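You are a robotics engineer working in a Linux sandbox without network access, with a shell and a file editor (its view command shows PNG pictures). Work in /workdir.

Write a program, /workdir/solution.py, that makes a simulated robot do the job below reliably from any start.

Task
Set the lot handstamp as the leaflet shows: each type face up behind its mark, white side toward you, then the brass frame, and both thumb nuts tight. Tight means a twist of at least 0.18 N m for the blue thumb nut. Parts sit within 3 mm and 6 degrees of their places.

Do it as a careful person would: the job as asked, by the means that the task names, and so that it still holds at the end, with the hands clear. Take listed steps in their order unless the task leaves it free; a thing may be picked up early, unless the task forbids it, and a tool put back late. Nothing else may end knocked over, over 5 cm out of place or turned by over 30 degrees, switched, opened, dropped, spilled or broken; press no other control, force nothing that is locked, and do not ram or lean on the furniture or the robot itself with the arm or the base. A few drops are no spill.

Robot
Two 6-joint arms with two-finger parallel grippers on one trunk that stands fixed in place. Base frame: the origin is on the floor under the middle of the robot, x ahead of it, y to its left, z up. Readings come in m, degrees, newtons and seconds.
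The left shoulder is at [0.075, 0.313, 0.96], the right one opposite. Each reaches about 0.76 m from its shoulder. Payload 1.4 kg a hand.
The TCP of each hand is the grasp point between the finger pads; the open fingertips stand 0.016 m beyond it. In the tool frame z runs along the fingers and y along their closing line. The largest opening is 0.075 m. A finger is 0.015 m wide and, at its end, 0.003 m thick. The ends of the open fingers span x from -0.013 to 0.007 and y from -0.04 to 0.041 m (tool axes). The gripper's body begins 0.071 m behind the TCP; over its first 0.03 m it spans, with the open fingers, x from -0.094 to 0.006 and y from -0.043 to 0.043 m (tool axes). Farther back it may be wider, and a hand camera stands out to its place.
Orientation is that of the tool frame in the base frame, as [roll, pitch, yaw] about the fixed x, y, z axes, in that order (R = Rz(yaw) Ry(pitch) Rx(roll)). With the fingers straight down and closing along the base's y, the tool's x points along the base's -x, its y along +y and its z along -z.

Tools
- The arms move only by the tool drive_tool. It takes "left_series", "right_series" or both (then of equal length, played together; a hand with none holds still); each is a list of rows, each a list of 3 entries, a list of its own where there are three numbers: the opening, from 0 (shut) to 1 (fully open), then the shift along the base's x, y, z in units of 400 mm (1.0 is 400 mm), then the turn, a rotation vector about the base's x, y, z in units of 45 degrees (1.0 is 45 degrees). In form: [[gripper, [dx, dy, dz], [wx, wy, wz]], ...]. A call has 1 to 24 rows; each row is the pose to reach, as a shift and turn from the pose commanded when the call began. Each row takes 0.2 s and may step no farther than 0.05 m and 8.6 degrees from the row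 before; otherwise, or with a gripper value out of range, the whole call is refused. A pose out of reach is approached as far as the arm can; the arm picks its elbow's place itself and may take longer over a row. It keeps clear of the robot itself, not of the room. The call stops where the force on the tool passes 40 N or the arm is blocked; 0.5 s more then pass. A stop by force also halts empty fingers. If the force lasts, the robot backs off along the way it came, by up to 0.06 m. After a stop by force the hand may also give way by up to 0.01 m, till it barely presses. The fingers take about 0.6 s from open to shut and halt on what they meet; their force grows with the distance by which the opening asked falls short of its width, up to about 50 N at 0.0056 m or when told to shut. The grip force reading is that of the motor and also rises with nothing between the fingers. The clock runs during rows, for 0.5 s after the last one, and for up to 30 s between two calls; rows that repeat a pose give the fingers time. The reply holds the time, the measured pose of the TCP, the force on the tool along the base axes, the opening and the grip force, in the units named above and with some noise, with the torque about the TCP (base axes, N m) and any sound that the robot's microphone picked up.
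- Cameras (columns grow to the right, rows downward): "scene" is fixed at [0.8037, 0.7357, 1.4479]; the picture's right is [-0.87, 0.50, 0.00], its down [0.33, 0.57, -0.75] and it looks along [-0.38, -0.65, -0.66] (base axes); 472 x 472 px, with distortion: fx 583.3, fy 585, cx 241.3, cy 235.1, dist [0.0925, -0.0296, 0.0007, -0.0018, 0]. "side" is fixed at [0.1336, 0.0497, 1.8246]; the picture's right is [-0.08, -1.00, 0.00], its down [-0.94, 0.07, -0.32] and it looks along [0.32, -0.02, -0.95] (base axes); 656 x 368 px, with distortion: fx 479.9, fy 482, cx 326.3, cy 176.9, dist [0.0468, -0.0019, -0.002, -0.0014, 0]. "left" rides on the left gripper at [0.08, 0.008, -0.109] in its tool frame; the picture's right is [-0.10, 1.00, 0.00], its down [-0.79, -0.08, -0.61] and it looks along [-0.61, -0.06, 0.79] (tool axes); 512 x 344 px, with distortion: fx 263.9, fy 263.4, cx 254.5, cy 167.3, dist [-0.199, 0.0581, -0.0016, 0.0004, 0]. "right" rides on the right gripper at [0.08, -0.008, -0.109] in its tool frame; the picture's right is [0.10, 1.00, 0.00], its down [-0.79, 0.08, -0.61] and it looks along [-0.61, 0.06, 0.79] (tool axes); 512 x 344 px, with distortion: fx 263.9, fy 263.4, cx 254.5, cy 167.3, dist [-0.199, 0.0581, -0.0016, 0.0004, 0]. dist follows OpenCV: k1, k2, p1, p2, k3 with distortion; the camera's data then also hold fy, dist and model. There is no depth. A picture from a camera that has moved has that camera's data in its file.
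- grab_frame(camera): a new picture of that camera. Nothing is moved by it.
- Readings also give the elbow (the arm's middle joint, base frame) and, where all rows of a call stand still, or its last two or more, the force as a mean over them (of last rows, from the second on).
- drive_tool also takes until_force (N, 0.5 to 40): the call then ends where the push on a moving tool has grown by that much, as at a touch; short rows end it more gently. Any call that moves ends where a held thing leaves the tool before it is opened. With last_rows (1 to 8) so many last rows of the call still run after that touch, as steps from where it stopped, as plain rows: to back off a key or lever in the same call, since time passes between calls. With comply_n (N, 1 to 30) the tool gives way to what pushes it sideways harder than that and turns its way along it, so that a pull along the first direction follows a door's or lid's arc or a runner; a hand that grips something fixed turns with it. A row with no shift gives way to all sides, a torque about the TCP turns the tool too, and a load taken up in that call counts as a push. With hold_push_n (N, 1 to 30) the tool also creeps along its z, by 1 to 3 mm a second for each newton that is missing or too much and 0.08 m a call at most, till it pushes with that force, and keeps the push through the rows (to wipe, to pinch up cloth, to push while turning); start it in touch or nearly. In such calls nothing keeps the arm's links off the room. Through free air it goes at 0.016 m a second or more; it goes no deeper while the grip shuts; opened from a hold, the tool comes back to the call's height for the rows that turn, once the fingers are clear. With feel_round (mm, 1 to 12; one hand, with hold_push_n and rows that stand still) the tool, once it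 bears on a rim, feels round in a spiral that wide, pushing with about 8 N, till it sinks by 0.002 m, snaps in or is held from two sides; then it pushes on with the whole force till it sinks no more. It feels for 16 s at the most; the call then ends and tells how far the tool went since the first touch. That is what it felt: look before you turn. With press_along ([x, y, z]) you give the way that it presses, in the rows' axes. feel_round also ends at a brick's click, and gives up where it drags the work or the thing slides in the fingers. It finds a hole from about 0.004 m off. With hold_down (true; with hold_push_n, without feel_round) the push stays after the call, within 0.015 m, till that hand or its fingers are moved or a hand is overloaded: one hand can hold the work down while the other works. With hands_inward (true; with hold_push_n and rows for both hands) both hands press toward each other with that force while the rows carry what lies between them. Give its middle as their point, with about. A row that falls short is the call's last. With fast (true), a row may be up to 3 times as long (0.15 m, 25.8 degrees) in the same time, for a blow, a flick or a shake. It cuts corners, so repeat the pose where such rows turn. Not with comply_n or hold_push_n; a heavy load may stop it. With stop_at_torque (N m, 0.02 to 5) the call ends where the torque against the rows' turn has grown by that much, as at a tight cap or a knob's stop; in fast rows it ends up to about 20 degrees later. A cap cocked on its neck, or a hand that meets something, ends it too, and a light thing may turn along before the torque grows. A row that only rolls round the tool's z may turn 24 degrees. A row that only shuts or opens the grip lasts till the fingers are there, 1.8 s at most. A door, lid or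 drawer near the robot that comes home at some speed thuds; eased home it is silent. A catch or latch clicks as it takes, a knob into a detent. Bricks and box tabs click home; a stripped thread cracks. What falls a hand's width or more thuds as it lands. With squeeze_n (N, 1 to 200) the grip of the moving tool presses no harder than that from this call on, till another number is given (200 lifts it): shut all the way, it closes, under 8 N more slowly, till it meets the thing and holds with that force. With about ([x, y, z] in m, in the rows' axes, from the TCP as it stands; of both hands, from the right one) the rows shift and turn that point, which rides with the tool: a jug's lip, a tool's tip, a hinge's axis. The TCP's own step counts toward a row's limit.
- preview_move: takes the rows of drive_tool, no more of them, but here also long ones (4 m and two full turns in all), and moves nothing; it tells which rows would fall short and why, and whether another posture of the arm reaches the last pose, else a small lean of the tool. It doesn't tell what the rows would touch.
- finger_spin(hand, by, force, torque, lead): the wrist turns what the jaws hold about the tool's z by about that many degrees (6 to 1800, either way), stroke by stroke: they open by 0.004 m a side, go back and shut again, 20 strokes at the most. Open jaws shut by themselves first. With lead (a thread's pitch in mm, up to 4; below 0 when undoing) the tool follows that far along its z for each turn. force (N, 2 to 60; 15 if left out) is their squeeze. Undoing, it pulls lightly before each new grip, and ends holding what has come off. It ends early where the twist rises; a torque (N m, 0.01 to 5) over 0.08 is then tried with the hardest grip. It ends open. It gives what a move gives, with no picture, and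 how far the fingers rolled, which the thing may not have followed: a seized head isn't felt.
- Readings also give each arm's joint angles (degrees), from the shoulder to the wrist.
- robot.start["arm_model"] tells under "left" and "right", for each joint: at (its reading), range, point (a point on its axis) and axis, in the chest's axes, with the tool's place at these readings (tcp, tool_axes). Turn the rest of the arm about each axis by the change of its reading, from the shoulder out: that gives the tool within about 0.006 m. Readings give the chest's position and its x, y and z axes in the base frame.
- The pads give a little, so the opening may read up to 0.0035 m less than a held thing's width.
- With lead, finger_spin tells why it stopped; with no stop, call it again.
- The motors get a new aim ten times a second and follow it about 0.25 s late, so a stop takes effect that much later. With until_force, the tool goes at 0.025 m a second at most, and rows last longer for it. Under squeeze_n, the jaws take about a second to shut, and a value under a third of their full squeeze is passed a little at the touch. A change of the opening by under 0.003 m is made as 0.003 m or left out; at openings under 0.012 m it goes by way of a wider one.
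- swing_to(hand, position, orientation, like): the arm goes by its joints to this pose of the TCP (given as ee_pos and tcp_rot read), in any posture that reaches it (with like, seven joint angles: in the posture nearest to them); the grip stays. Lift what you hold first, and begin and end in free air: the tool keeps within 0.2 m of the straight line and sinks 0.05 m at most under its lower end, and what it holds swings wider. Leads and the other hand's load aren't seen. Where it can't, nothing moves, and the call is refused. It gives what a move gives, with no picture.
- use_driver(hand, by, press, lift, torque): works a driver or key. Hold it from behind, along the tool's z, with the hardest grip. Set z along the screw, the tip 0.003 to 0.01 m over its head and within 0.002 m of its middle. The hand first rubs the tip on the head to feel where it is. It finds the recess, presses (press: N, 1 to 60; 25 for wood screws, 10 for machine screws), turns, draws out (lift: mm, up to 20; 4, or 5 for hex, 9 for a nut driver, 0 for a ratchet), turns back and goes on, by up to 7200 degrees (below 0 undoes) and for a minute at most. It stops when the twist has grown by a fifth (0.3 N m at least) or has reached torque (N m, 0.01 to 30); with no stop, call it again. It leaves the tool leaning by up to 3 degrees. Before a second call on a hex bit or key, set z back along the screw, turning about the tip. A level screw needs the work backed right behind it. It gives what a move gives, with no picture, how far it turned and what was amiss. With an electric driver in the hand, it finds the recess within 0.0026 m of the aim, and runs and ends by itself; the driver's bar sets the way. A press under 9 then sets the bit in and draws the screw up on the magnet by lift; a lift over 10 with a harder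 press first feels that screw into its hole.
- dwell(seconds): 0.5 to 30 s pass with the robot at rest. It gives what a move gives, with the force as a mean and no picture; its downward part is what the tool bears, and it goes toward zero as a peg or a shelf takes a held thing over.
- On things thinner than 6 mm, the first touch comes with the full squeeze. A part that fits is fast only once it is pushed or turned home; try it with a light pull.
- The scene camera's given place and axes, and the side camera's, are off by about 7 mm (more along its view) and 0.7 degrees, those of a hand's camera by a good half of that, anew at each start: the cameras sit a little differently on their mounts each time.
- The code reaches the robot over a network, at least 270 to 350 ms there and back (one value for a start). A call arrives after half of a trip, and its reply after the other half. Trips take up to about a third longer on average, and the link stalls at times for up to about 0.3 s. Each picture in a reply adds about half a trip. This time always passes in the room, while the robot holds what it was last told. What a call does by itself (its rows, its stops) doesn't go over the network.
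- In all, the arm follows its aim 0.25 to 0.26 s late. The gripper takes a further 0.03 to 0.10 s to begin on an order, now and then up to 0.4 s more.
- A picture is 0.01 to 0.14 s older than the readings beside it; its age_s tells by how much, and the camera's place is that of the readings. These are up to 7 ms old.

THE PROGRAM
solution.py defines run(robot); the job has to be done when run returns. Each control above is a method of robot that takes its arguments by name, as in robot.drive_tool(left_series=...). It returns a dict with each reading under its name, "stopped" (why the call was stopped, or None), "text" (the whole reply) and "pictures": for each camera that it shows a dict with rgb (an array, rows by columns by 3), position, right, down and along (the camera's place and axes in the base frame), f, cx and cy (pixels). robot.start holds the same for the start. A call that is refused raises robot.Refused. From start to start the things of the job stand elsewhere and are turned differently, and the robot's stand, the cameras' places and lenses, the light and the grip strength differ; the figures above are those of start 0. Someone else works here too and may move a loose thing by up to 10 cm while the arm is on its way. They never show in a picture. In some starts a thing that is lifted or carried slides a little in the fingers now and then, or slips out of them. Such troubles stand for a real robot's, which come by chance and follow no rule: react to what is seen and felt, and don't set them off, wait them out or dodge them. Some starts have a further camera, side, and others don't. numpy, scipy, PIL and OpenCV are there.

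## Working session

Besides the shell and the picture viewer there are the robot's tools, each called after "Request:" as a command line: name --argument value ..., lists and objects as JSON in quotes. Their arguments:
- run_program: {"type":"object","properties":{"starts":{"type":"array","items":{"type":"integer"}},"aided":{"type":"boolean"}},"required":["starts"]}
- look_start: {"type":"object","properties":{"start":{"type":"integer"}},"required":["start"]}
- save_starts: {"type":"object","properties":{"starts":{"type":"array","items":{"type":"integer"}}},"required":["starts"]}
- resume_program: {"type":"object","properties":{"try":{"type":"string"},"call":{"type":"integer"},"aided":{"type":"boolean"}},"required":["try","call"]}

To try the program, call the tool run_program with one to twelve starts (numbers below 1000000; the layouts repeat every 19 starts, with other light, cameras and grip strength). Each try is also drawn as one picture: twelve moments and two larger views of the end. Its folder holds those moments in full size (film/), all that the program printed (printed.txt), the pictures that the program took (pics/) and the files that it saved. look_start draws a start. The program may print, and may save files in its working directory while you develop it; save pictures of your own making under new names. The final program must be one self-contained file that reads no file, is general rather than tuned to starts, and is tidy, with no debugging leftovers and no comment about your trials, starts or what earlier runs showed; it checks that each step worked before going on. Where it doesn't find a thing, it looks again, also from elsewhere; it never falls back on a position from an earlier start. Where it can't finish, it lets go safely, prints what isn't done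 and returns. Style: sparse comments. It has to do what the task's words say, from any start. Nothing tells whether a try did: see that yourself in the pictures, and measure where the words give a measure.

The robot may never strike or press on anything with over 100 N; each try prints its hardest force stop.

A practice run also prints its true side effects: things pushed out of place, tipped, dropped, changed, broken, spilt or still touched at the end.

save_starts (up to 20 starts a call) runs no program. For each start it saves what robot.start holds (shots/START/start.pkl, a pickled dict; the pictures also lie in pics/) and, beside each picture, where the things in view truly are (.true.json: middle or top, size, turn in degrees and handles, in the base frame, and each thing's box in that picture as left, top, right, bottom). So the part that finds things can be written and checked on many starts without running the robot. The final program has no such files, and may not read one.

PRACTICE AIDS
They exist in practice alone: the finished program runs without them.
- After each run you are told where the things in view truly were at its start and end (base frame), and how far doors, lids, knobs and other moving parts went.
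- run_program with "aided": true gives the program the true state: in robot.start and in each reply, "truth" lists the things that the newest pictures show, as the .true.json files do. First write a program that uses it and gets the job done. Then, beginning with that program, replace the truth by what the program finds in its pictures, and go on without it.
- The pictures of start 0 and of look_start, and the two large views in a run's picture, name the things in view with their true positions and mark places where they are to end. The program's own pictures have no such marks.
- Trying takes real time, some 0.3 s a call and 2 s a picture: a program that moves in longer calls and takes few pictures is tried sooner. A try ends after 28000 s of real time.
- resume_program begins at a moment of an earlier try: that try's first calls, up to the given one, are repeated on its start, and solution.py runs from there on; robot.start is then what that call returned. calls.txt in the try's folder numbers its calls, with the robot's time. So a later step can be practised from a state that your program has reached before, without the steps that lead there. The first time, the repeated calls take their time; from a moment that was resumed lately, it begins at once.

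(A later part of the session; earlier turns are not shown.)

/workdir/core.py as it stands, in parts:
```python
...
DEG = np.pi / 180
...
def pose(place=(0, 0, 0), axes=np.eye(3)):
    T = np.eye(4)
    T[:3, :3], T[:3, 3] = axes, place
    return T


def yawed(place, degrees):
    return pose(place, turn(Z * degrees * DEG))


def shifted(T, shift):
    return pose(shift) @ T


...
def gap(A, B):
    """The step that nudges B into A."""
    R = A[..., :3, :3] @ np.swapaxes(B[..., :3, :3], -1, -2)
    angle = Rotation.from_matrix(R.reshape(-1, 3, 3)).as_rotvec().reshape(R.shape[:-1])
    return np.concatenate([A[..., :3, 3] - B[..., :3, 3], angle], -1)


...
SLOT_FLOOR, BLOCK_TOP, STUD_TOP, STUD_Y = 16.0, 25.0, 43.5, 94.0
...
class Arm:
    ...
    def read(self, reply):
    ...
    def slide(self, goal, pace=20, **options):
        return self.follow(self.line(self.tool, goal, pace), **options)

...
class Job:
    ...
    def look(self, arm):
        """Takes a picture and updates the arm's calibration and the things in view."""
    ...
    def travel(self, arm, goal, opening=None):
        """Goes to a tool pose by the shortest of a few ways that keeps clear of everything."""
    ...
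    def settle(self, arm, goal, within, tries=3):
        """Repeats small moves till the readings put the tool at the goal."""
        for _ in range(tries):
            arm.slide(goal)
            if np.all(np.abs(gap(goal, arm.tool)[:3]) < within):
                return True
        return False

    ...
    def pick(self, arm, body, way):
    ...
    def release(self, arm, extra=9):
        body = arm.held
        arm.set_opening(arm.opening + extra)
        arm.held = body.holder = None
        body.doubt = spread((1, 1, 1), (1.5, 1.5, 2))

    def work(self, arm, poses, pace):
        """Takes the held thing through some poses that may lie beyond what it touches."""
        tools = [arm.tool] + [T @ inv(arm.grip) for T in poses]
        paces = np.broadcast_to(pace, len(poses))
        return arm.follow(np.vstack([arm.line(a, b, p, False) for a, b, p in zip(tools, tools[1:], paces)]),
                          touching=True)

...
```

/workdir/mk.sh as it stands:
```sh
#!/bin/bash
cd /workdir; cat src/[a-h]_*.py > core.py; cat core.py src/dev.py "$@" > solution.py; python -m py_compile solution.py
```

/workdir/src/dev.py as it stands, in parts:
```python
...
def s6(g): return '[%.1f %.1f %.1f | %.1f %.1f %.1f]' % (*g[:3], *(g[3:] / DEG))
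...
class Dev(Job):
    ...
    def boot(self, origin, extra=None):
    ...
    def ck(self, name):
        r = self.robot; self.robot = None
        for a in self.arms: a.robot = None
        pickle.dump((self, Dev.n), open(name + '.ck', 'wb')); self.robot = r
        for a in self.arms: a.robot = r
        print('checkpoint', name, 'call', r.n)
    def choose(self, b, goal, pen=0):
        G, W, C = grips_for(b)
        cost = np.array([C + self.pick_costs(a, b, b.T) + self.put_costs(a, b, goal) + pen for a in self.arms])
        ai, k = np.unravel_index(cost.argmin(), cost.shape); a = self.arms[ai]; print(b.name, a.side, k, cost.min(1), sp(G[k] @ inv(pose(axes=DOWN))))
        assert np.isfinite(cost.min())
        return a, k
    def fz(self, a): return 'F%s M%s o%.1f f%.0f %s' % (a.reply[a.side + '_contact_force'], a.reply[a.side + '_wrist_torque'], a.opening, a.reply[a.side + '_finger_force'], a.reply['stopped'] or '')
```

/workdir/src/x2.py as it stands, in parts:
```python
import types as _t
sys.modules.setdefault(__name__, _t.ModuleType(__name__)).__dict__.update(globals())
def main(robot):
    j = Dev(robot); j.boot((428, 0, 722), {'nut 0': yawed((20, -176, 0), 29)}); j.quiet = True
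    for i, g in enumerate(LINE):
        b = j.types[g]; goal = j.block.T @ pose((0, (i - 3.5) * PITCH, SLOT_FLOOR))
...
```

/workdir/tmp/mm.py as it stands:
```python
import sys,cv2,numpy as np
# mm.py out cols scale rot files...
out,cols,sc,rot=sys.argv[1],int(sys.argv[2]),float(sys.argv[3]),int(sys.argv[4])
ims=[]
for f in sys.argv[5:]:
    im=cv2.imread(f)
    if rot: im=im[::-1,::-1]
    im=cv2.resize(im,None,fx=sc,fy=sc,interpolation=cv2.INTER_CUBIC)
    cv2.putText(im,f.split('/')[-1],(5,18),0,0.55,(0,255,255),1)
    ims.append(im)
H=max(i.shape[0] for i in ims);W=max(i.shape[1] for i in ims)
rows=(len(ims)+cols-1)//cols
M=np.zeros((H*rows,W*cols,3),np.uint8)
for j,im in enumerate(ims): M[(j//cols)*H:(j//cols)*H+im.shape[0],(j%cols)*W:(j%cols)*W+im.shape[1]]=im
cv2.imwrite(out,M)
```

Request:
run_program --starts '[10]'

```text
start 10: the program ran to its end; ended at 175 s after 102 calls; force stops 0; side effects: none; picture: runs/010_start10/film.png
truly, at the start (base frame, m): figure nine type middle [0.383, 0.305, 0.74], turned -90.0 degrees; figure two type middle [0.383, 0.217, 0.74], turned -90.0 degrees; letter l type middle [0.383, 0.173, 0.74], turned -90.0 degrees; figure three type middle [0.445, 0.261, 0.74], turned -90.0 degrees; figure seven type middle [0.445, 0.217, 0.74], turned -90.0 degrees; figure four type middle [0.445, 0.173, 0.74], turned -90.0 degrees; letter t type middle [0.383, -0.261, 0.74], turned -90.0 degrees; letter o type middle [0.383, -0.305, 0.74], turned -90.0 degrees; brass clamp frame middle [0.543, -0.213, 0.738], turned -90.0 degrees; blue thumb nut middle [0.448, -0.176, 0.728], turned 29.0 degrees; blue thumb nut middle [0.453, -0.265, 0.728], turned -90.0 degrees; letter f type middle [0.383, -0.173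, 0.74], turned -90.0 degrees; stamp leaflet middle [0.56, 0.118, 0.867], turned -90.0 degrees; letter e type middle [0.383, 0.261, 0.74], turned -90.0 degrees; figure one type middle [0.383, -0.217, 0.74], turned -90.0 degrees; figure five type middle [0.445, 0.305, 0.74], turned -90.0 degrees
truly, at the end (base frame, m): figure nine type middle [0.383, 0.305, 0.74], turned -90.0 degrees; figure two type middle [0.383, 0.217, 0.74], turned -90.0 degrees; letter l type middle [0.428, -0.05, 0.756], turned -90.0 degrees; figure three type middle [0.445, 0.261, 0.74], turned -90.0 degrees; figure seven type middle [0.445, 0.217, 0.74], turned -90.0 degrees; figure four type middle [0.428, -0.008, 0.756], turned -90.0 degrees; letter t type middle [0.428, -0.022, 0.756], turned -89.0 degrees; letter o type middle [0.428, -0.036, 0.756], turned -90.0 degrees; brass clamp frame middle [0.543, -0.213, 0.738], turned -90.0 degrees; blue thumb nut middle [0.448, -0.176, 0.728], turned 29.0 degrees; blue thumb nut middle [0.453, -0.265, 0.728], turned -90.0 degrees; handstamp block middle [0.428, 0.0, 0.744], turned -90.0 degrees; stamp board middle [0.494, 0.0, 0.722], turned -90.0 degrees; stamp leaflet middle [0.56, 0.118, 0.867], turned -90.0 degrees; letter f type middle [0.383, -0.173, 0.74], turned -90.0 degrees; figure one type middle [0.383, -0.217, 0.74], turned -90.0 degrees
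truly, parts that move: packing carton right flap turns from -90 (shut) to 60 (open) degrees: 5 at the start, 5 to 5 on the way, 5 at the end; packing carton front flap turns from -90 (shut) to 60 (open) degrees: 6 at the start, 6 to 6 on the way, 6 at the end; packing carton left flap turns from -90 (shut) to 60 (open) degrees: 7 at the start, 7 to 7 on the way, 7 at the end
mount 0.7 [2.5 -2.5 -2.8 | 0.2 -0.1 0.2]
  k001 l t9 0.82 [-0.7 3.2 -0.3 | 1.5 1.5 -2.8] block:89/285 
  k002 l t13 0.87 [3.7 2.2 -0.8 | 0.5 -0.2 0.2] block:96/302 
mount 0.62 [1.7 -1.4 4.9 | 0.2 -0.2 0.2]
  k003 r t23 0.23 [0.0 0.0 0.0 | 0.0 0.0 0.0]  
  k004 r t29 0.84 [2.0 -7.7 -1.0 | -2.6 0.5 2.2] block:90/327 
  k005 r t32 0.92 [1.9 -0.9 -0.8 | -0.5 0.1 0.1] block:92/432 
  k006 r t32 0.91 [0.0 0.1 0.0 | -0.0 0.0 0.0] block:94/431 
marks 107
  k007 r t32 0.93 [0.0 0.0 0.0 | 0.0 0.0 0.0] block:93/538 
type L left 197 [0.3 1.9] [-0.0 1.7 36.7 | -7.9 -7.9 -89.8]
   in [-0.1 -1.5  2.1] F[2.5, -1.3, 0.8] M[0.02, 0.05, 0.0] o15.6 f16 
 left at [0.0 -0.2 0.0 | -0.1 0.1 -0.1] (np.int64(58), np.float64(0.5149428979810322))
type O right 83 [inf 0.2] [0.0 2.0 36.5 | 0.0 0.0 90.0]
   in [-0.3  1.9  0. ] F[2.5, 2.1, 2.6] M[-0.04, 0.03, 0.02] o15.3 f16 
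 left at [0.2 -0.9 -0.0 | 0.0 0.0 0.1] (np.int64(57), np.float64(0.37272473662677763))
type T right 82 [7.9 0.2] [0.0 0.0 36.5 | 0.0 0.0 90.0]
   in [ 1.2 -0.9  1.2] F[-0.7, -0.5, 1.3] M[-0.01, -0.03, -0.04] o15.6 f16 
 left at [0.1 -1.1 -0.0 | -0.0 0.1 0.1] (np.int64(51), np.float64(0.5063032903901425))
type 4 left 205 [3.1 6.5] [-0.0 8.5 35.6 | -23.5 -23.5 -87.8]
   in [-0.3 -1.  -0.2] F[0.0, 0.0, 2.2] M[0.01, -0.03, 0.01] o15.6 f16 
 left at [0.0 -0.3 0.0 | -0.0 0.1 -0.1] (np.int64(41), np.float64(0.5582047123129997))
type 7 left 0 [inf inf] [1.1 0.0 32.8 | 0.0 50.0 0.0]
Traceback (most recent call last):
  File "solution.py", line 1013, in run
    try: main(p)
         ~~~~^^^
  File "solution.py", line 1072, in main
    a, k = j.choose(b, goal, (grips_for(b)[1] < 15) * 50)
           ~~~~~~~~^^^^^^^^^^^^^^^^^^^^^^^^^^^^^^^^^^^^^^
  File "solution.py", line 1063, in choose
    assert np.isfinite(cost.min())
           ~~~~~~~~~~~^^^^^^^^^^^^
AssertionError
```

```bash
cd /workdir && cat > src/x3.py <<'E'
def main(robot):
    j = Dev(robot); j.boot((428, 0, 722), {'nut 0': yawed((20, -176, 0), 29)})
    b = j.frame; goal = j.block.T @ pose((0, 0, BLOCK_TOP)); a, k = j.choose(b, goal)
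    j.pick(a, b, k); print(j.fz(a), a.sag / DEG)
    j.travel(a, shifted(goal, Z * 45) @ inv(a.grip)); j.look(a)
    j.settle(a, shifted(goal, Z * 26) @ inv(a.grip), 1); j.look(a); print('hover', s6(gap(b.T, goal)), j.fz(a))
    j.settle(a, shifted(goal, Z * 25) @ inv(a.grip), 1); j.look(a); print('hover', s6(gap(b.T, goal)), j.fz(a))
    j.ck('hover')
    j.work(a, [shifted(goal, Z * 12)], 2); print('down', s6(gap(b.T, goal)), j.fz(a)); j.look(a)
    j.work(a, [shifted(goal, Z * -2)], 2); print('down', s6(gap(b.T, goal)), j.fz(a)); j.look(a)
    j.ck('down')
E
./mk.sh src/x3.py; python tmp/mm.py tmp/m1.png 2 0.9 0 runs/010_start10/k00[1-4].jpg
```

```text
(no output)
```

Request:
run_program --starts '[10]'

```text
start 10: the program ran to its end; ended at 59 s after 38 calls; force stops 0; side effects: ls frame is still touched; picture: runs/011_start10/film.png
truly, at the start (base frame, m): figure nine type middle [0.383, 0.305, 0.74], turned -90.0 degrees; figure two type middle [0.383, 0.217, 0.74], turned -90.0 degrees; letter l type middle [0.383, 0.173, 0.74], turned -90.0 degrees; figure three type middle [0.445, 0.261, 0.74], turned -90.0 degrees; figure seven type middle [0.445, 0.217, 0.74], turned -90.0 degrees; figure four type middle [0.445, 0.173, 0.74], turned -90.0 degrees; letter t type middle [0.383, -0.261, 0.74], turned -90.0 degrees; letter o type middle [0.383, -0.305, 0.74], turned -90.0 degrees; brass clamp frame middle [0.543, -0.213, 0.738], turned -90.0 degrees; blue thumb nut middle [0.448, -0.176, 0.728], turned 29.0 degrees; blue thumb nut middle [0.453, -0.265, 0.728], turned -90.0 degrees; letter f type middle [0.383, -0.173, 0.74], turned -90.0 degrees; stamp leaflet middle [0.56, 0.118, 0.867], turned -90.0 degrees; letter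 e type middle [0.383, 0.261, 0.74], turned -90.0 degrees; figure one type middle [0.383, -0.217, 0.74], turned -90.0 degrees; figure five type middle [0.445, 0.305, 0.74], turned -90.0 degrees
truly, at the end (base frame, m): figure nine type middle [0.383, 0.305, 0.74], turned -90.0 degrees; figure two type middle [0.383, 0.217, 0.74], turned -90.0 degrees; letter l type middle [0.383, 0.173, 0.74], turned -90.0 degrees; figure three type middle [0.445, 0.261, 0.74], turned -90.0 degrees; figure seven type middle [0.445, 0.217, 0.74], turned -90.0 degrees; figure four type middle [0.445, 0.173, 0.74], turned -90.0 degrees; letter t type middle [0.383, -0.261, 0.74], turned -90.0 degrees; letter o type middle [0.383, -0.305, 0.74], turned -90.0 degrees; brass clamp frame middle [0.426, -0.001, 0.773], turned -90.0 degrees; blue thumb nut middle [0.448, -0.176, 0.728], turned 29.0 degrees; blue thumb nut middle [0.453, -0.265, 0.728], turned -90.0 degrees; handstamp block middle [0.428, 0.0, 0.744], turned -90.0 degrees; stamp board middle [0.494, 0.0, 0.722], turned -90.0 degrees; stamp leaflet middle [0.56, 0.118, 0.867], turned -90.0 degrees; letter f type middle [0.383, -0.173, 0.74], turned -90.0 degrees; figure one type middle [0.383, -0.217, 0.74], turned -90.0 degrees
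truly, parts that move: packing carton right flap turns from -90 (shut) to 60 (open) degrees: 5 at the start, 5 to 5 on the way, 5 at the end; packing carton front flap turns from -90 (shut) to 60 (open) degrees: 6 at the start, 6 to 6 on the way, 6 at the end; packing carton left flap turns from -90 (shut) to 60 (open) degrees: 7 at the start, 7 to 7 on the way, 7 at the end
mount 0.71 [2.5 -2.5 -2.8 | 0.2 -0.1 0.2]
  k001 l t9 0.84 [-1.8 2.7 -0.3 | 1.5 1.4 -2.9] block:89/295 
  k002 l t13 0.85 [4.5 2.7 -0.3 | 0.4 -0.3 0.4] block:96/297 
mount 0.62 [1.6 -1.4 4.9 | 0.3 -0.1 0.2]
  k003 r t23 0.22 [0.0 0.0 0.0 | 0.0 0.0 0.0]  
  k004 r t28 0.84 [1.9 -7.6 -1.1 | -2.6 0.5 2.2] block:91/331 
  k005 r t32 0.90 [1.2 -1.8 -0.5 | -0.5 0.1 0.2] block:93/431 
  k006 r t32 0.90 [0.0 -0.0 0.0 | 0.0 0.0 0.0] block:92/429 
marks 107
  k007 r t32 0.92 [0.0 0.0 -0.0 | 0.0 -0.0 -0.0] block:93/536 
brass frame right 21 [inf  0.] [0.0 0.0 18.5 | 0.0 0.0 90.0]
  k008 r t39 0.73 [1.5 6.3 2.6 | 0.6 -0.1 0.0] block:87/17 frame:61/171 
  k009 r t41 0.73 [-0.3 0.9 0.1 | 0.1 0.1 0.0] block:41/2 frame:71/221 
  k010 r t44 0.80 [0.0 0.1 0.3 | 0.2 0.0 -0.0] block:100/3 frame:64/229 held [114.7 -212.6 10.9 | 1.1 -0.1 -0.1]
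  k011 r t46 0.78 [0.5 0.9 -2.3 | 0.2 -0.1 0.0] block:100/10 frame:71/197 held [109.0 -213.1 38.2 | 1.1 1.7 -0.1]
F[0.7, 0.5, -4.5] M[-0.03, -0.02, 0.01] o39.8 f54  [ 0.  -1.  -0.3  0.2 -0.1  0. ]
  k012 r t51 0.72 [2.2 -1.2 -0.7 | -0.0 -0.0 0.1] block:87/194 frame:63/186 held [-0.7 0.6 65.3 | 0.2 0.8 0.2]
  k013 r t54 0.53 [-0.1 -2.4 0.0 | -0.4 0.1 0.0] block:50/166 frame:69/201 held [-1.3 -2.0 49.5 | 0.4 0.4 0.0]
hover [-1.1 -2.0 24.5 | 0.4 0.4 -0.0] F[0.2, 0.4, -4.2] M[0.01, 0.02, -0.01] o39.8 f54 
  k014 r t58 0.68 [-0.5 0.3 -1.2 | -0.0 0.2 0.2] block:74/206 frame:69/197 held [-2.6 -1.0 46.2 | -0.1 0.3 0.0]
hover [-2.5 -1.0 21.2 | -0.0 0.3 -0.0] F[0.7, -0.2, -4.3] M[-0.01, 0.03, 0.03] o39.8 f54 
Traceback (most recent call last):
  File "solution.py", line 1013, in run
    try: main(p)
         ~~~~^^^
  File "solution.py", line 1073, in main
    j.ck('hover')
    ~~~~^^^^^^^^^
  File "solution.py", line 1056, in ck
    pickle.dump((self, Dev.n), open(name + '.ck', 'wb')); self.robot = r
    ~~~~~~~~~~~^^^^^^^^^^^^^^^^^^^^^^^^^^^^^^^^^^^^^^^^^
_pickle.PicklingError: Can't pickle <class '<run_path>.Dev'>: import of module '<run_path>' failed
```

View /workdir/tmp/m1.png

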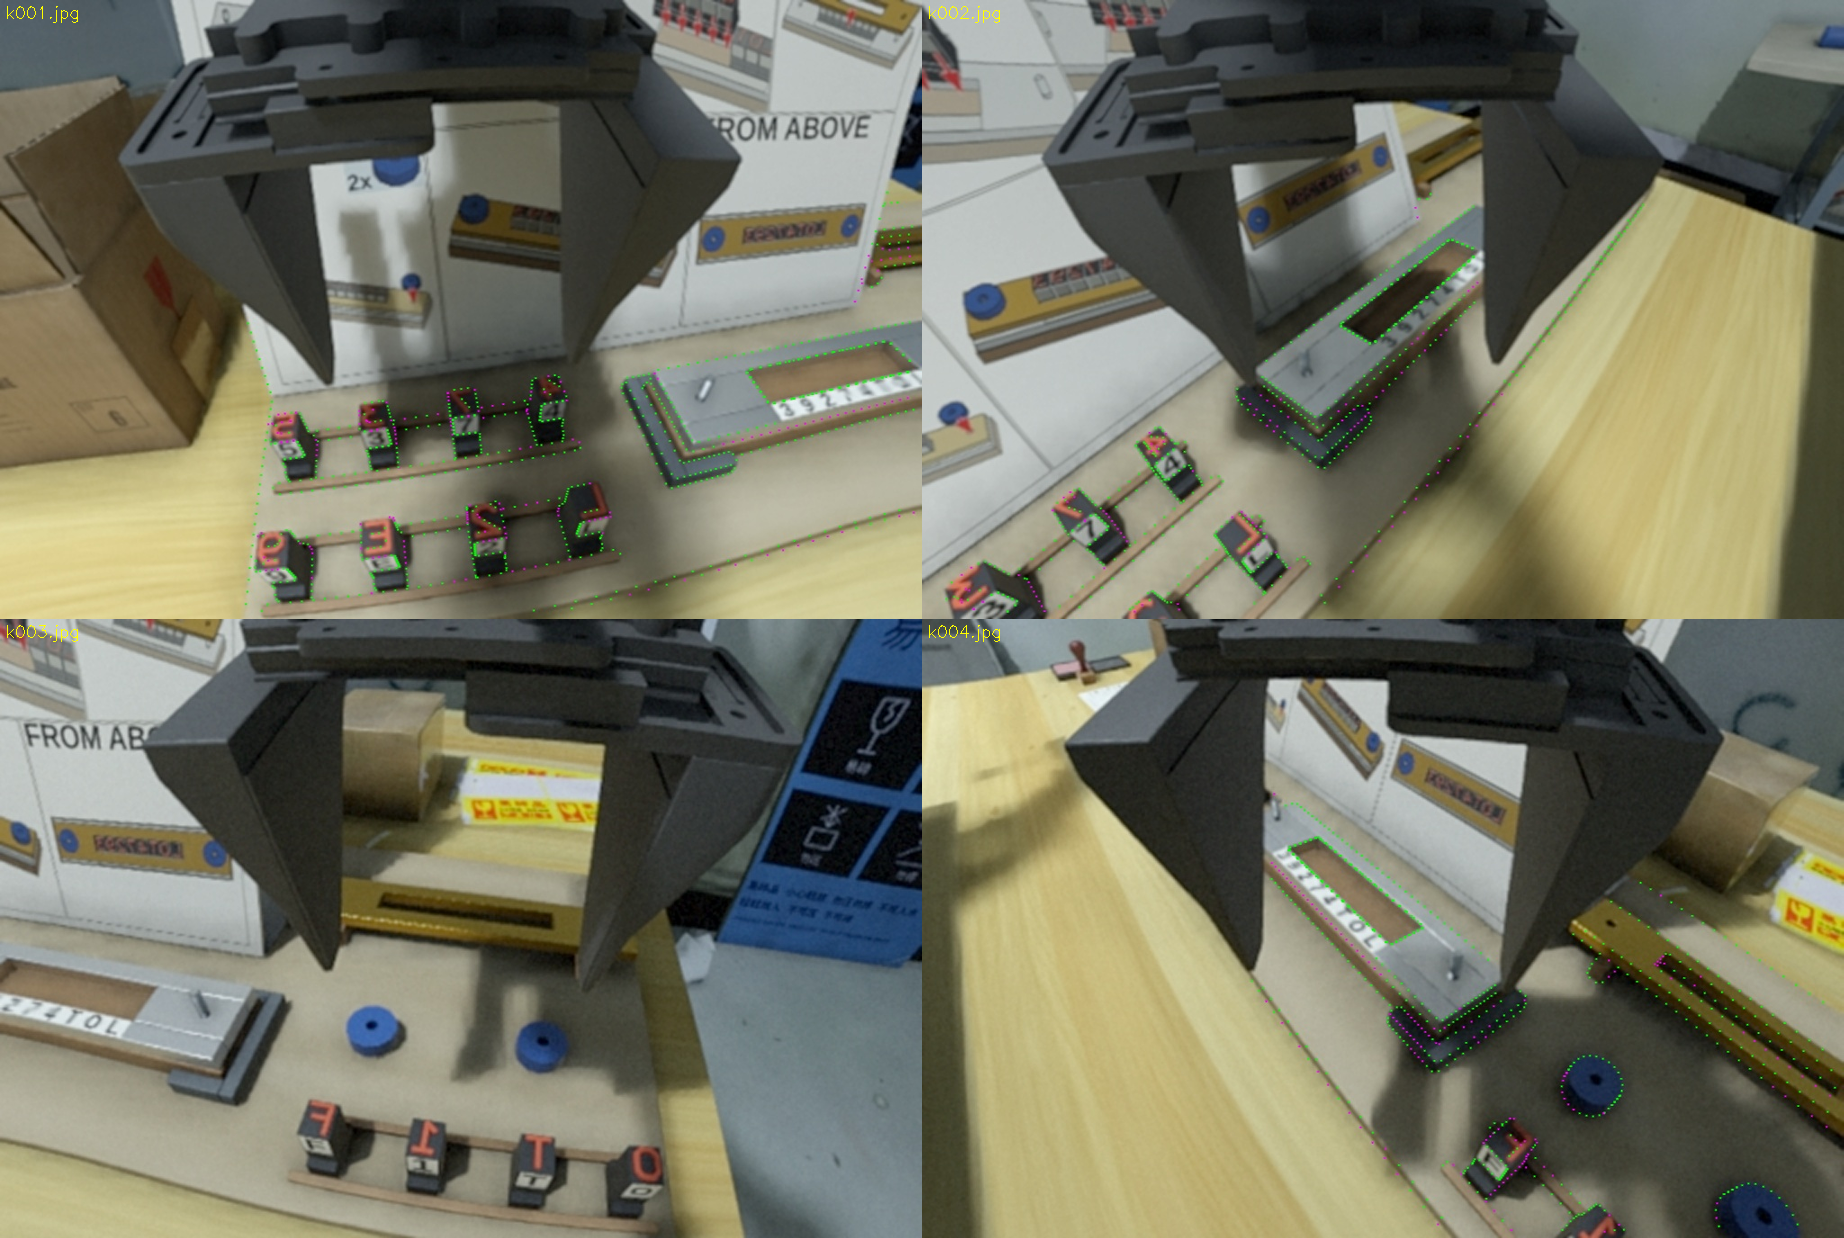

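```bash
cd /workdir && python - <<'E'
p='src/dev.py'; s=open(p).read()
s=s.replace('''import types as _t
sys.modules.setdefault(__name__, _t.ModuleType(__name__)).__dict__.update(globals())
''','''import types as _t
_m = sys.modules['devmod'] = _t.ModuleType('devmod')
for _k, _v in list(globals().items()):
    if isinstance(_v, type) and _v.__module__ == __name__: _v.__module__ = 'devmod'; setattr(_m, _k, _v)
''')
open(p,'w').write(s)
E
cat > src/x3.py <<'E'
def main(robot):
    j = Dev(robot); j.quiet = True; j.boot((428, 0, 722), {'nut 0': yawed((20, -176, 0), 29)})
    b = j.frame; goal = j.block.T @ pose((0, 0, BLOCK_TOP)); a, k = j.choose(b, goal)
    j.pick(a, b, k); print(j.fz(a), a.sag / DEG); j.quiet = False
    j.travel(a, shifted(goal, Z * 45) @ inv(a.grip)); j.look(a)
    j.settle(a, shifted(goal, Z * 27) @ inv(a.grip), 1); j.look(a); print('hover', s6(gap(b.T, goal)), j.fz(a))
    j.ck('hover')
    j.work(a, [shifted(goal, Z * 14)], 2); print('down', s6(gap(b.T, goal)), j.fz(a)); j.look(a)
    for r in (1.5, 2.5, 3.5):
        if gap(b.T, goal)[2] < 14.5: break
        j.work(a, [shifted(goal, (r * np.cos(t), r * np.sin(t), 12)) for t in np.linspace(0, 4 * np.pi, 13)], 5); print('wig', s6(gap(b.T, goal)), j.fz(a)); j.look(a)
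    j.work(a, [shifted(goal, Z * -5)], 2); print('down', s6(gap(b.T, goal)), j.fz(a)); j.look(a)
    j.release(a); a.slide(shifted(a.tool, Z * 45)); j.look(a); print('frame', s6(gap(b.T, goal)))
    j.ck('down')
    b = j.nuts[0]; goal = j.block.T @ pose((0, -STUD_Y, STUD_TOP)); a, k = j.choose(b, goal)
    j.pick(a, b, k); print(j.fz(a), a.sag / DEG)
    j.travel(a, shifted(goal, Z * 25) @ inv(a.grip)); j.look(a)
    j.settle(a, shifted(goal, Z * 8) @ inv(a.grip), 1); j.look(a); print('hover', s6(gap(b.T, goal)), j.fz(a))
    j.ck('nut')
E
./mk.sh src/x3.py
```

```text
(no output)
```

Request:
run_program --starts '[10]'

```text
start 10: the program ran to its end; ended at 55 s after 35 calls; force stops 0; side effects: ls frame is still touched; picture: runs/012_start10/film.png
truly, at the start (base frame, m): figure nine type middle [0.383, 0.305, 0.74], turned -90.0 degrees; figure two type middle [0.383, 0.217, 0.74], turned -90.0 degrees; letter l type middle [0.383, 0.173, 0.74], turned -90.0 degrees; figure three type middle [0.445, 0.261, 0.74], turned -90.0 degrees; figure seven type middle [0.445, 0.217, 0.74], turned -90.0 degrees; figure four type middle [0.445, 0.173, 0.74], turned -90.0 degrees; letter t type middle [0.383, -0.261, 0.74], turned -90.0 degrees; letter o type middle [0.383, -0.305, 0.74], turned -90.0 degrees; brass clamp frame middle [0.543, -0.213, 0.738], turned -90.0 degrees; blue thumb nut middle [0.448, -0.176, 0.728], turned 29.0 degrees; blue thumb nut middle [0.453, -0.265, 0.728], turned -90.0 degrees; letter f type middle [0.383, -0.173, 0.74], turned -90.0 degrees; stamp leaflet middle [0.56, 0.118, 0.867], turned -90.0 degrees; letter e type middle [0.383, 0.261, 0.74], turned -90.0 degrees; figure one type middle [0.383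, -0.217, 0.74], turned -90.0 degrees; figure five type middle [0.445, 0.305, 0.74], turned -90.0 degrees
truly, at the end (base frame, m): figure nine type middle [0.383, 0.305, 0.74], turned -90.0 degrees; figure two type middle [0.383, 0.217, 0.74], turned -90.0 degrees; letter l type middle [0.383, 0.173, 0.74], turned -90.0 degrees; figure three type middle [0.445, 0.261, 0.74], turned -90.0 degrees; figure seven type middle [0.445, 0.217, 0.74], turned -90.0 degrees; figure four type middle [0.445, 0.173, 0.74], turned -90.0 degrees; letter t type middle [0.383, -0.261, 0.74], turned -90.0 degrees; letter o type middle [0.383, -0.305, 0.74], turned -90.0 degrees; brass clamp frame middle [0.426, -0.003, 0.778], turned -90.0 degrees; blue thumb nut middle [0.448, -0.176, 0.728], turned 29.0 degrees; blue thumb nut middle [0.453, -0.265, 0.728], turned -90.0 degrees; handstamp block middle [0.428, 0.0, 0.744], turned -90.0 degrees; stamp board middle [0.494, 0.0, 0.722], turned -90.0 degrees; stamp leaflet middle [0.56, 0.118, 0.867], turned -90.0 degrees; letter f type middle [0.383, -0.173, 0.74], turned -90.0 degrees; figure one type middle [0.383, -0.217, 0.74], turned -90.0 degrees
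truly, parts that move: packing carton right flap turns from -90 (shut) to 60 (open) degrees: 5 at the start, 5 to 5 on the way, 5 at the end; packing carton front flap turns from -90 (shut) to 60 (open) degrees: 6 at the start, 6 to 6 on the way, 6 at the end; packing carton left flap turns from -90 (shut) to 60 (open) degrees: 7 at the start, 7 to 7 on the way, 7 at the end
mount 0.7 [2.5 -2.5 -2.8 | 0.2 -0.1 0.2]
mount 0.62 [1.7 -1.4 5.0 | 0.2 -0.2 0.2]
marks 109
brass frame right 21 [inf  0.] [0.0 0.0 18.5 | 0.0 0.0 90.0]
F[-0.3, 0.1, -5.3] M[0.06, 0.01, -0.03] o39.8 f54  [ 0.  -1.1  0.1  0.  -0.1  0. ]
  k012 r t51 0.83 [1.1 -0.7 -1.9 | 0.0 0.1 0.2] block:86/256 frame:64/212 held [-4.0 -1.7 59.2 | 0.1 1.3 0.1]
  k013 r t55 0.70 [0.8 -0.5 -1.8 | 0.1 0.1 0.1] block:90/218 frame:59/207 held [-2.2 -1.8 49.2 | -0.4 0.5 0.1]
hover [-2.1 -1.8 24.2 | -0.4 0.5 0.1] F[-0.7, 0.0, -6.0] M[0.04, 0.03, 0.0] o39.8 f53 
Traceback (most recent call last):
  File "solution.py", line 1013, in run
    try: main(p)
         ~~~~^^^
  File "solution.py", line 1072, in main
    j.ck('hover')
    ~~~~^^^^^^^^^
  File "solution.py", line 1056, in ck
    pickle.dump((self, Dev.n), open(name + '.ck', 'wb')); self.robot = r
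    ~~~~~~~~~~~^^^^^^^^^^^^^^^^^^^^^^^^^^^^^^^^^^^^^^^^^
_pickle.PicklingError: Can't pickle <class '<run_path>.Dev'>: import of module '<run_path>' failed
```

```bash
cd /workdir && tail -8 src/dev.py; python tmp/mm.py tmp/m1.png 2 0.9 0 runs/012_start10/k01[0-3].jpg runs/011_start10/k01[34].jpg
```

```text
        print('checkpoint', name, 'call', r.n)
    def choose(self, b, goal, pen=0):
        G, W, C = grips_for(b)
        cost = np.array([C + self.pick_costs(a, b, b.T) + self.put_costs(a, b, goal) + pen for a in self.arms])
        ai, k = np.unravel_index(cost.argmin(), cost.shape); a = self.arms[ai]; print(b.name, a.side, k, cost.min(1), sp(G[k] @ inv(pose(axes=DOWN))))
        assert np.isfinite(cost.min())
        return a, k
    def fz(self, a): return 'F%s M%s o%.1f f%.0f %s' % (a.reply[a.side + '_contact_force'], a.reply[a.side + '_wrist_torque'], a.opening, a.reply[a.side + '_finger_force'], a.reply['stopped'] or '')
```

View /workdir/tmp/m1.png

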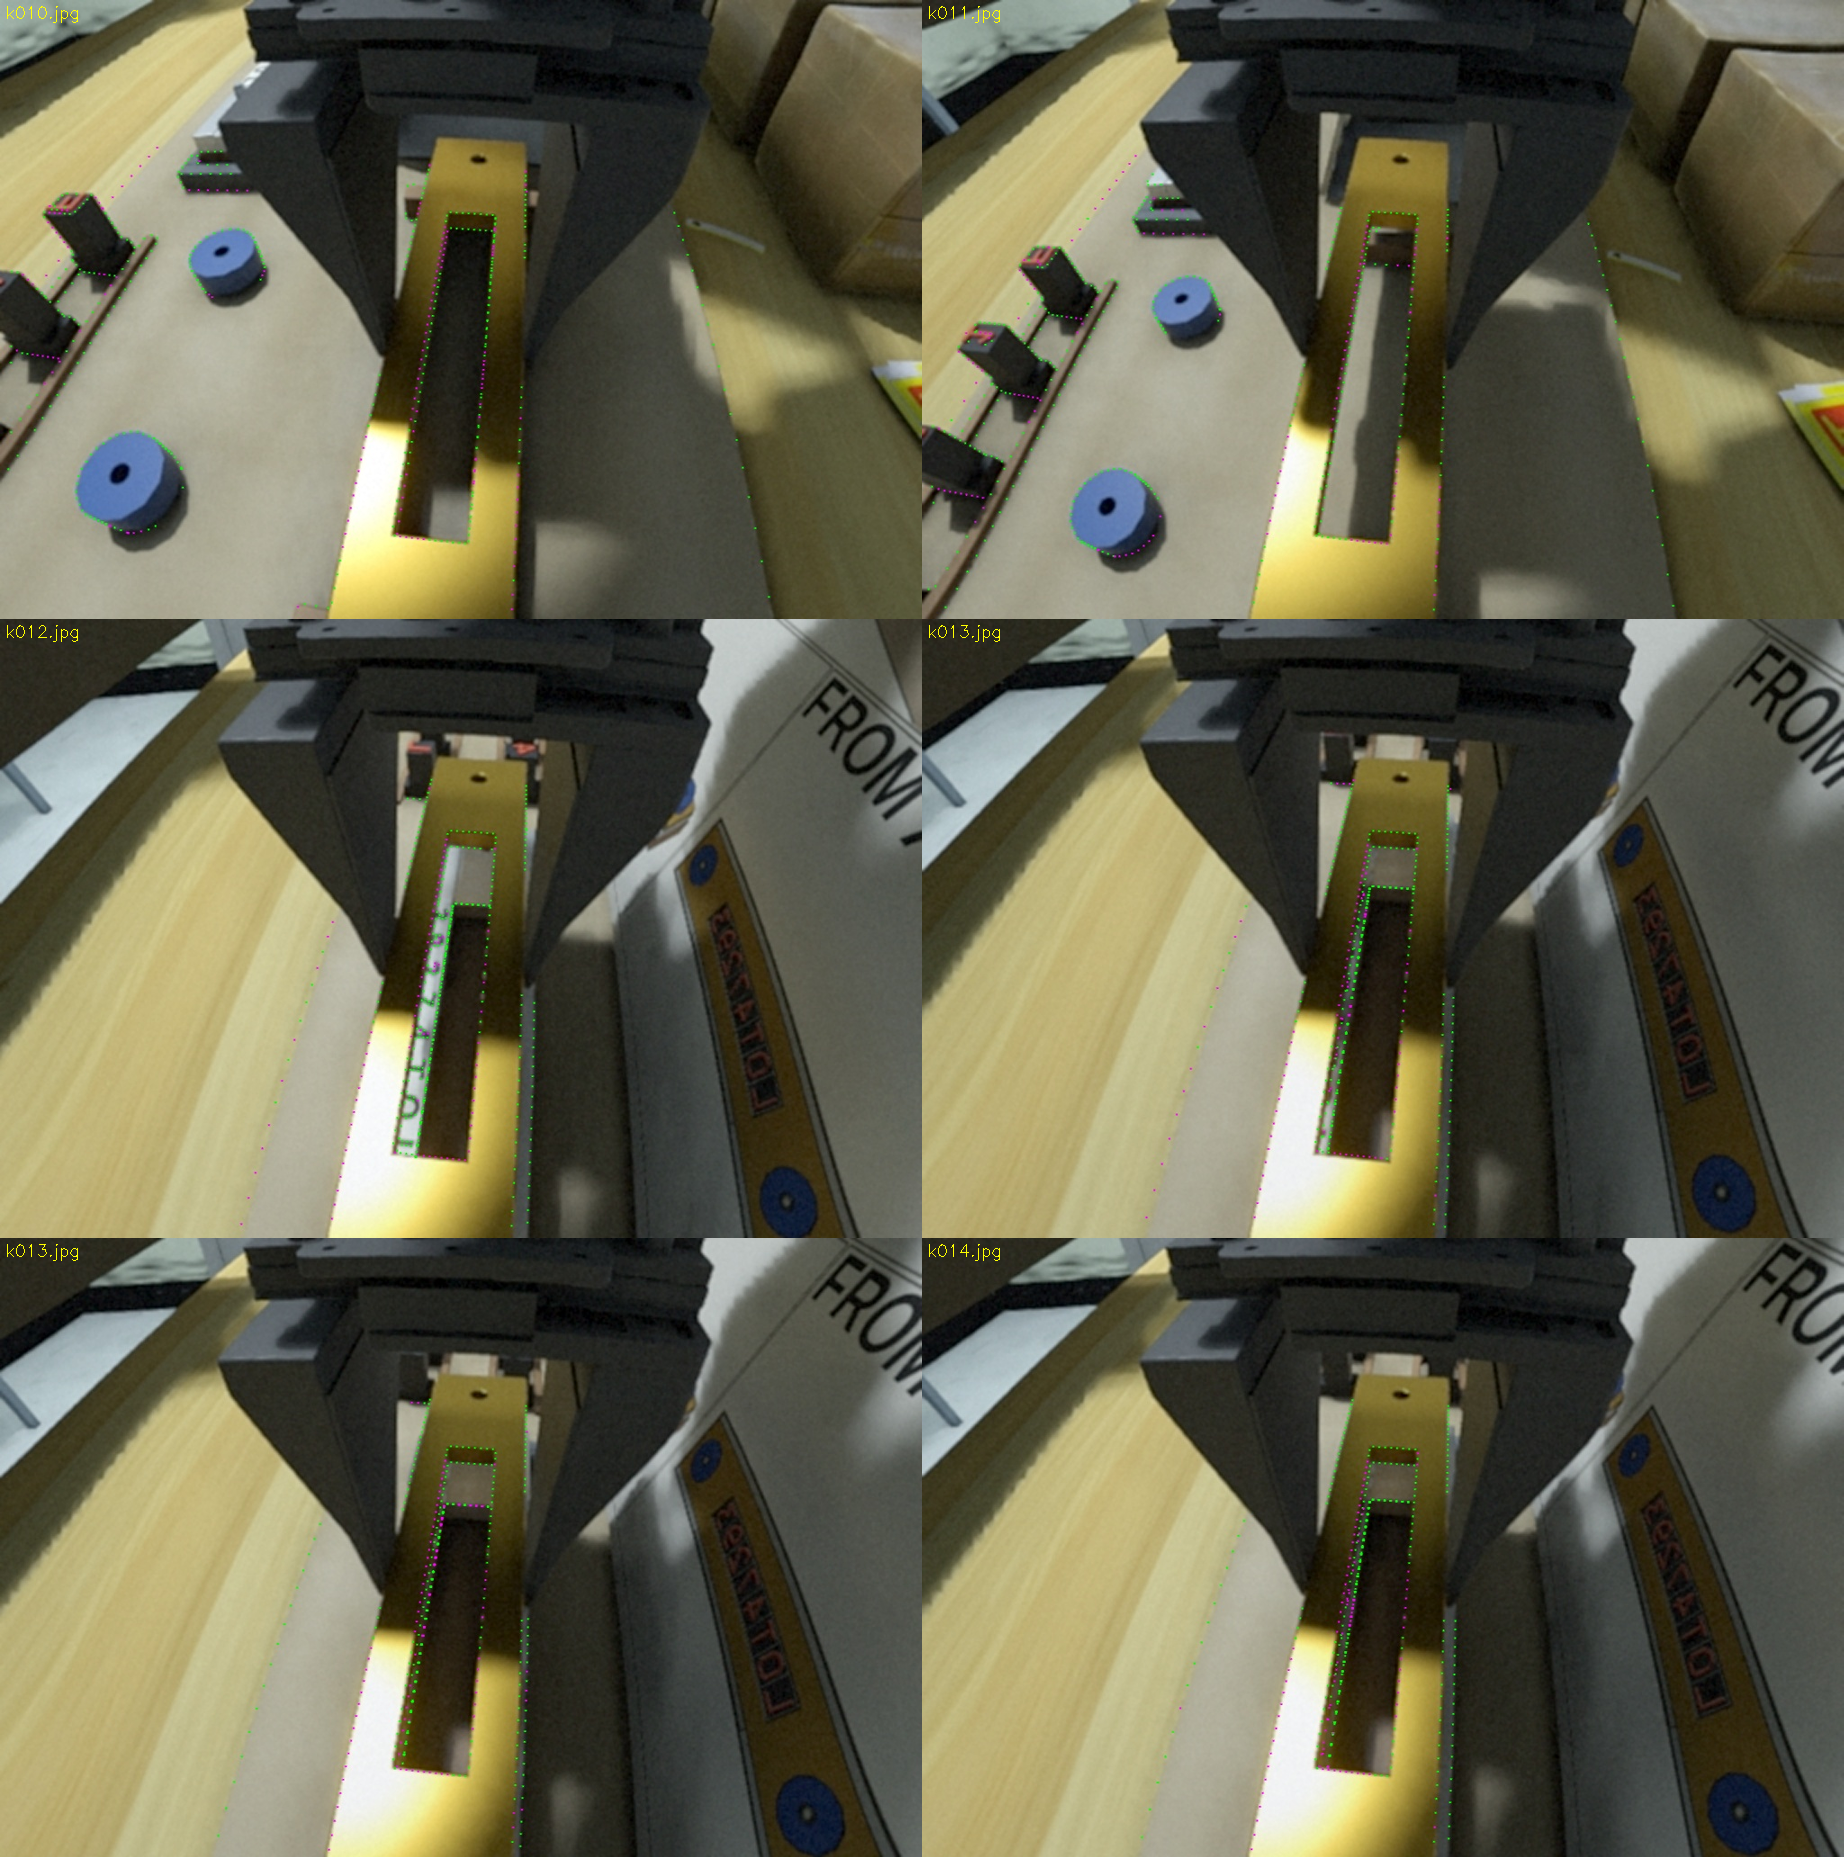

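```bash
cd /workdir && cat >> src/dev.py <<'E'
import types as _t
_m = sys.modules['devmod'] = _t.ModuleType('devmod')
for _k, _v in list(globals().items()):
    if isinstance(_v, type) and _v.__module__ == __name__: _v.__module__ = 'devmod'; setattr(_m, _k, _v)
E
./mk.sh src/x3.py
```

```text
(no output)
```

Request:
run_program --starts '[10]'

```text
start 10: the program ran to its end; ended at 110 s after 68 calls; force stops 0; side effects: ls nut0 is still touched; stamp leaflet is still touched; picture: runs/013_start10/film.png
truly, at the start (base frame, m): figure nine type middle [0.383, 0.305, 0.74], turned -90.0 degrees; figure two type middle [0.383, 0.217, 0.74], turned -90.0 degrees; letter l type middle [0.383, 0.173, 0.74], turned -90.0 degrees; figure three type middle [0.445, 0.261, 0.74], turned -90.0 degrees; figure seven type middle [0.445, 0.217, 0.74], turned -90.0 degrees; figure four type middle [0.445, 0.173, 0.74], turned -90.0 degrees; letter t type middle [0.383, -0.261, 0.74], turned -90.0 degrees; letter o type middle [0.383, -0.305, 0.74], turned -90.0 degrees; brass clamp frame middle [0.543, -0.213, 0.738], turned -90.0 degrees; blue thumb nut middle [0.448, -0.176, 0.728], turned 29.0 degrees; blue thumb nut middle [0.453, -0.265, 0.728], turned -90.0 degrees; letter f type middle [0.383, -0.173, 0.74], turned -90.0 degrees; stamp leaflet middle [0.56, 0.118, 0.867], turned -90.0 degrees; letter e type middle [0.383, 0.261, 0.74], turned -90.0 degrees; figure one type middle [0.383, -0.217, 0.74], turned -90.0 degrees; figure five type middle [0.445, 0.305, 0.74], turned -90.0 degrees
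truly, at the end (base frame, m): figure nine type middle [0.383, 0.305, 0.74], turned -90.0 degrees; figure two type middle [0.383, 0.217, 0.74], turned -90.0 degrees; letter l type middle [0.383, 0.173, 0.74], turned -90.0 degrees; figure three type middle [0.445, 0.261, 0.74], turned -90.0 degrees; figure seven type middle [0.445, 0.217, 0.74], turned -90.0 degrees; figure four type middle [0.445, 0.173, 0.74], turned -90.0 degrees; letter t type middle [0.383, -0.261, 0.74], turned -90.0 degrees; letter o type middle [0.383, -0.305, 0.74], turned -90.0 degrees; brass clamp frame middle [0.47, 0.001, 0.737], turned -90.0 degrees; blue thumb nut middle [0.428, -0.093, 0.784], turned -9.0 degrees; blue thumb nut middle [0.453, -0.265, 0.728], turned -90.0 degrees; letter f type middle [0.383, -0.173, 0.74], turned -90.0 degrees; handstamp block middle [0.428, 0.0, 0.744], turned -90.0 degrees; stamp board middle [0.494, 0.0, 0.722], turned -90.0 degrees; figure one type middle [0.383, -0.217, 0.74], turned -90.0 degrees; stamp leaflet middle [0.561, 0.118, 0.867], turned -90.0 degrees
truly, parts that move: packing carton right flap turns from -90 (shut) to 60 (open) degrees: 5 at the start, 5 to 5 on the way, 5 at the end; packing carton front flap turns from -90 (shut) to 60 (open) degrees: 6 at the start, 6 to 6 on the way, 6 at the end; packing carton left flap turns from -90 (shut) to 60 (open) degrees: 7 at the start, 7 to 7 on the way, 7 at the end
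8 | 0.2 -0.1 0.2]
mount 0.62 [1.6 -1.3 4.9 | 0.3 -0.1 0.2]
marks 103
brass frame right 21 [inf  0.] [0.0 0.0 18.5 | 0.0 0.0 90.0]
F[-0.5, -0.5, -6.0] M[0.02, -0.06, 0.0] o39.8 f54  [ 0.  -1.  -0.2 -0.  -0.2  0. ]
  k012 r t54 0.73 [1.1 -0.2 -1.6 | 0.0 0.1 0.2] block:91/218 frame:59/211 held [-1.9 2.5 61.1 | 0.1 1.1 0.3]
  k013 r t58 0.89 [-1.1 -1.2 -0.8 | -0.3 0.3 0.1] block:79/199 frame:63/211 held [-1.2 0.7 50.2 | 0.8 0.4 0.3]
hover [-1.1 0.7 25.2 | 0.8 0.4 0.3] F[1.4, 0.1, -5.1] M[-0.03, -0.02, 0.02] o39.8 f54 
checkpoint hover call 37
down [1.0 4.1 17.1 | 1.0 -0.3 0.2] F[0.3, 0.5, -3.3] M[0.14, -0.01, 0.02] o39.8 f54 
  k014 r t60 0.70 [0.5 -1.4 0.0 | -0.0 0.1 -0.5] block:77/31 frame:60/235 held [1.4 2.7 42.1 | 1.2 -0.3 -0.2]
wig [2.8 1.4 17.5 | 0.5 -0.4 -0.1] F[-3.3, -2.5, -2.5] M[0.15, -0.01, -0.03] o39.8 f55 
  k015 r t64 0.50 [-0.4 0.5 1.1 | 0.1 0.0 0.0] block:51/51 frame:64/189 held [2.3 1.8 43.8 | 1.2 -0.6 -0.1]
wig [2.1 1.6 17.7 | 0.4 -0.3 0.0] F[-2.0, -3.6, -2.8] M[0.11, 0.01, 0.05] o39.8 f54 
  k016 r t69 0.96 [-0.0 -0.5 0.3 | -0.1 0.1 -0.1] block:88/27 frame:59/196 held [2.0 1.0 43.2 | 1.1 -0.4 0.0]
wig [2.4 2.3 18.0 | 0.4 0.0 0.0] F[-2.3, -2.6, -2.7] M[0.14, 0.0, 0.03] o39.8 f54 
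  k017 r t73 0.75 [-0.1 -0.0 0.2 | -0.0 0.0 -0.0] block:66/27 frame:60/193 held [2.1 2.3 43.0 | 1.2 -0.1 0.0]
down [1.8 5.0 16.6 | 1.2 -0.8 0.3] F[-1.5, 0.1, 4.8] M[0.22, 0.05, 0.04] o39.8 f54 
  k018 r t77 0.64 [0.0 -1.4 0.3 | -0.1 0.1 -0.3] block:44/56 frame:54/182 held [1.7 3.6 41.7 | 1.3 -0.8 0.0]
  k019 r t81 0.49 [0.5 -0.4 1.2 | -0.2 -0.1 0.2] block:98/91 frame:0/132 
frame [1.5 0.6 4.8 | 0.2 -0.7 -0.1]
checkpoint down call 50
nut 0 right 4 [4.5 0.1] [0.0 0.0 19.5 | 0.0 0.0 0.0]
  k020 r t85 0.54 [1.5 2.1 0.2 | 0.1 -0.5 0.1] block:62/153 0:77/60 
  k021 r t89 0.57 [0.6 0.4 0.2 | -0.0 -0.2 0.1] block:83/155 F:70/91 0:92/57 
  k022 r t97 0.61 [1.3 -1.4 0.1 | 0.1 -0.1 -0.3] block:84/202 F:75/110 1:68/31 0:92/18 held [21.2 -177.5 -0.3 | 0.2 -0.9 37.1]
  k023 r t99 0.58 [0.0 0.4 -0.7 | 0.1 -0.1 0.1] block:46/174 0:27/36 held [21.0 -177.4 47.1 | 0.3 -0.6 37.1]
F[-0.8, -0.7, -0.7] M[0.01, 0.03, -0.03] o25.8 f21  [ 0.  -0.4 -0.1 -0.1  0.3  0. ]
  k024 r t105 0.59 [-0.4 0.2 0.2 | -0.3 -0.2 0.1] block:72/256 0:66/34 held [0.8 -94.1 71.0 | -0.5 0.1 -0.1]
  k025 r t110 0.65 [-0.2 -0.1 0.2 | -0.1 -0.0 0.1] block:77/306 0:61/32 held [1.3 -93.8 54.4 | -0.0 0.3 0.2]
hover [1.4 0.3 10.9 | -0.0 0.3 0.2] F[-1.5, -1.2, -0.6] M[-0.01, 0.05, 0.01] o25.8 f21 
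checkpoint nut call 68
```

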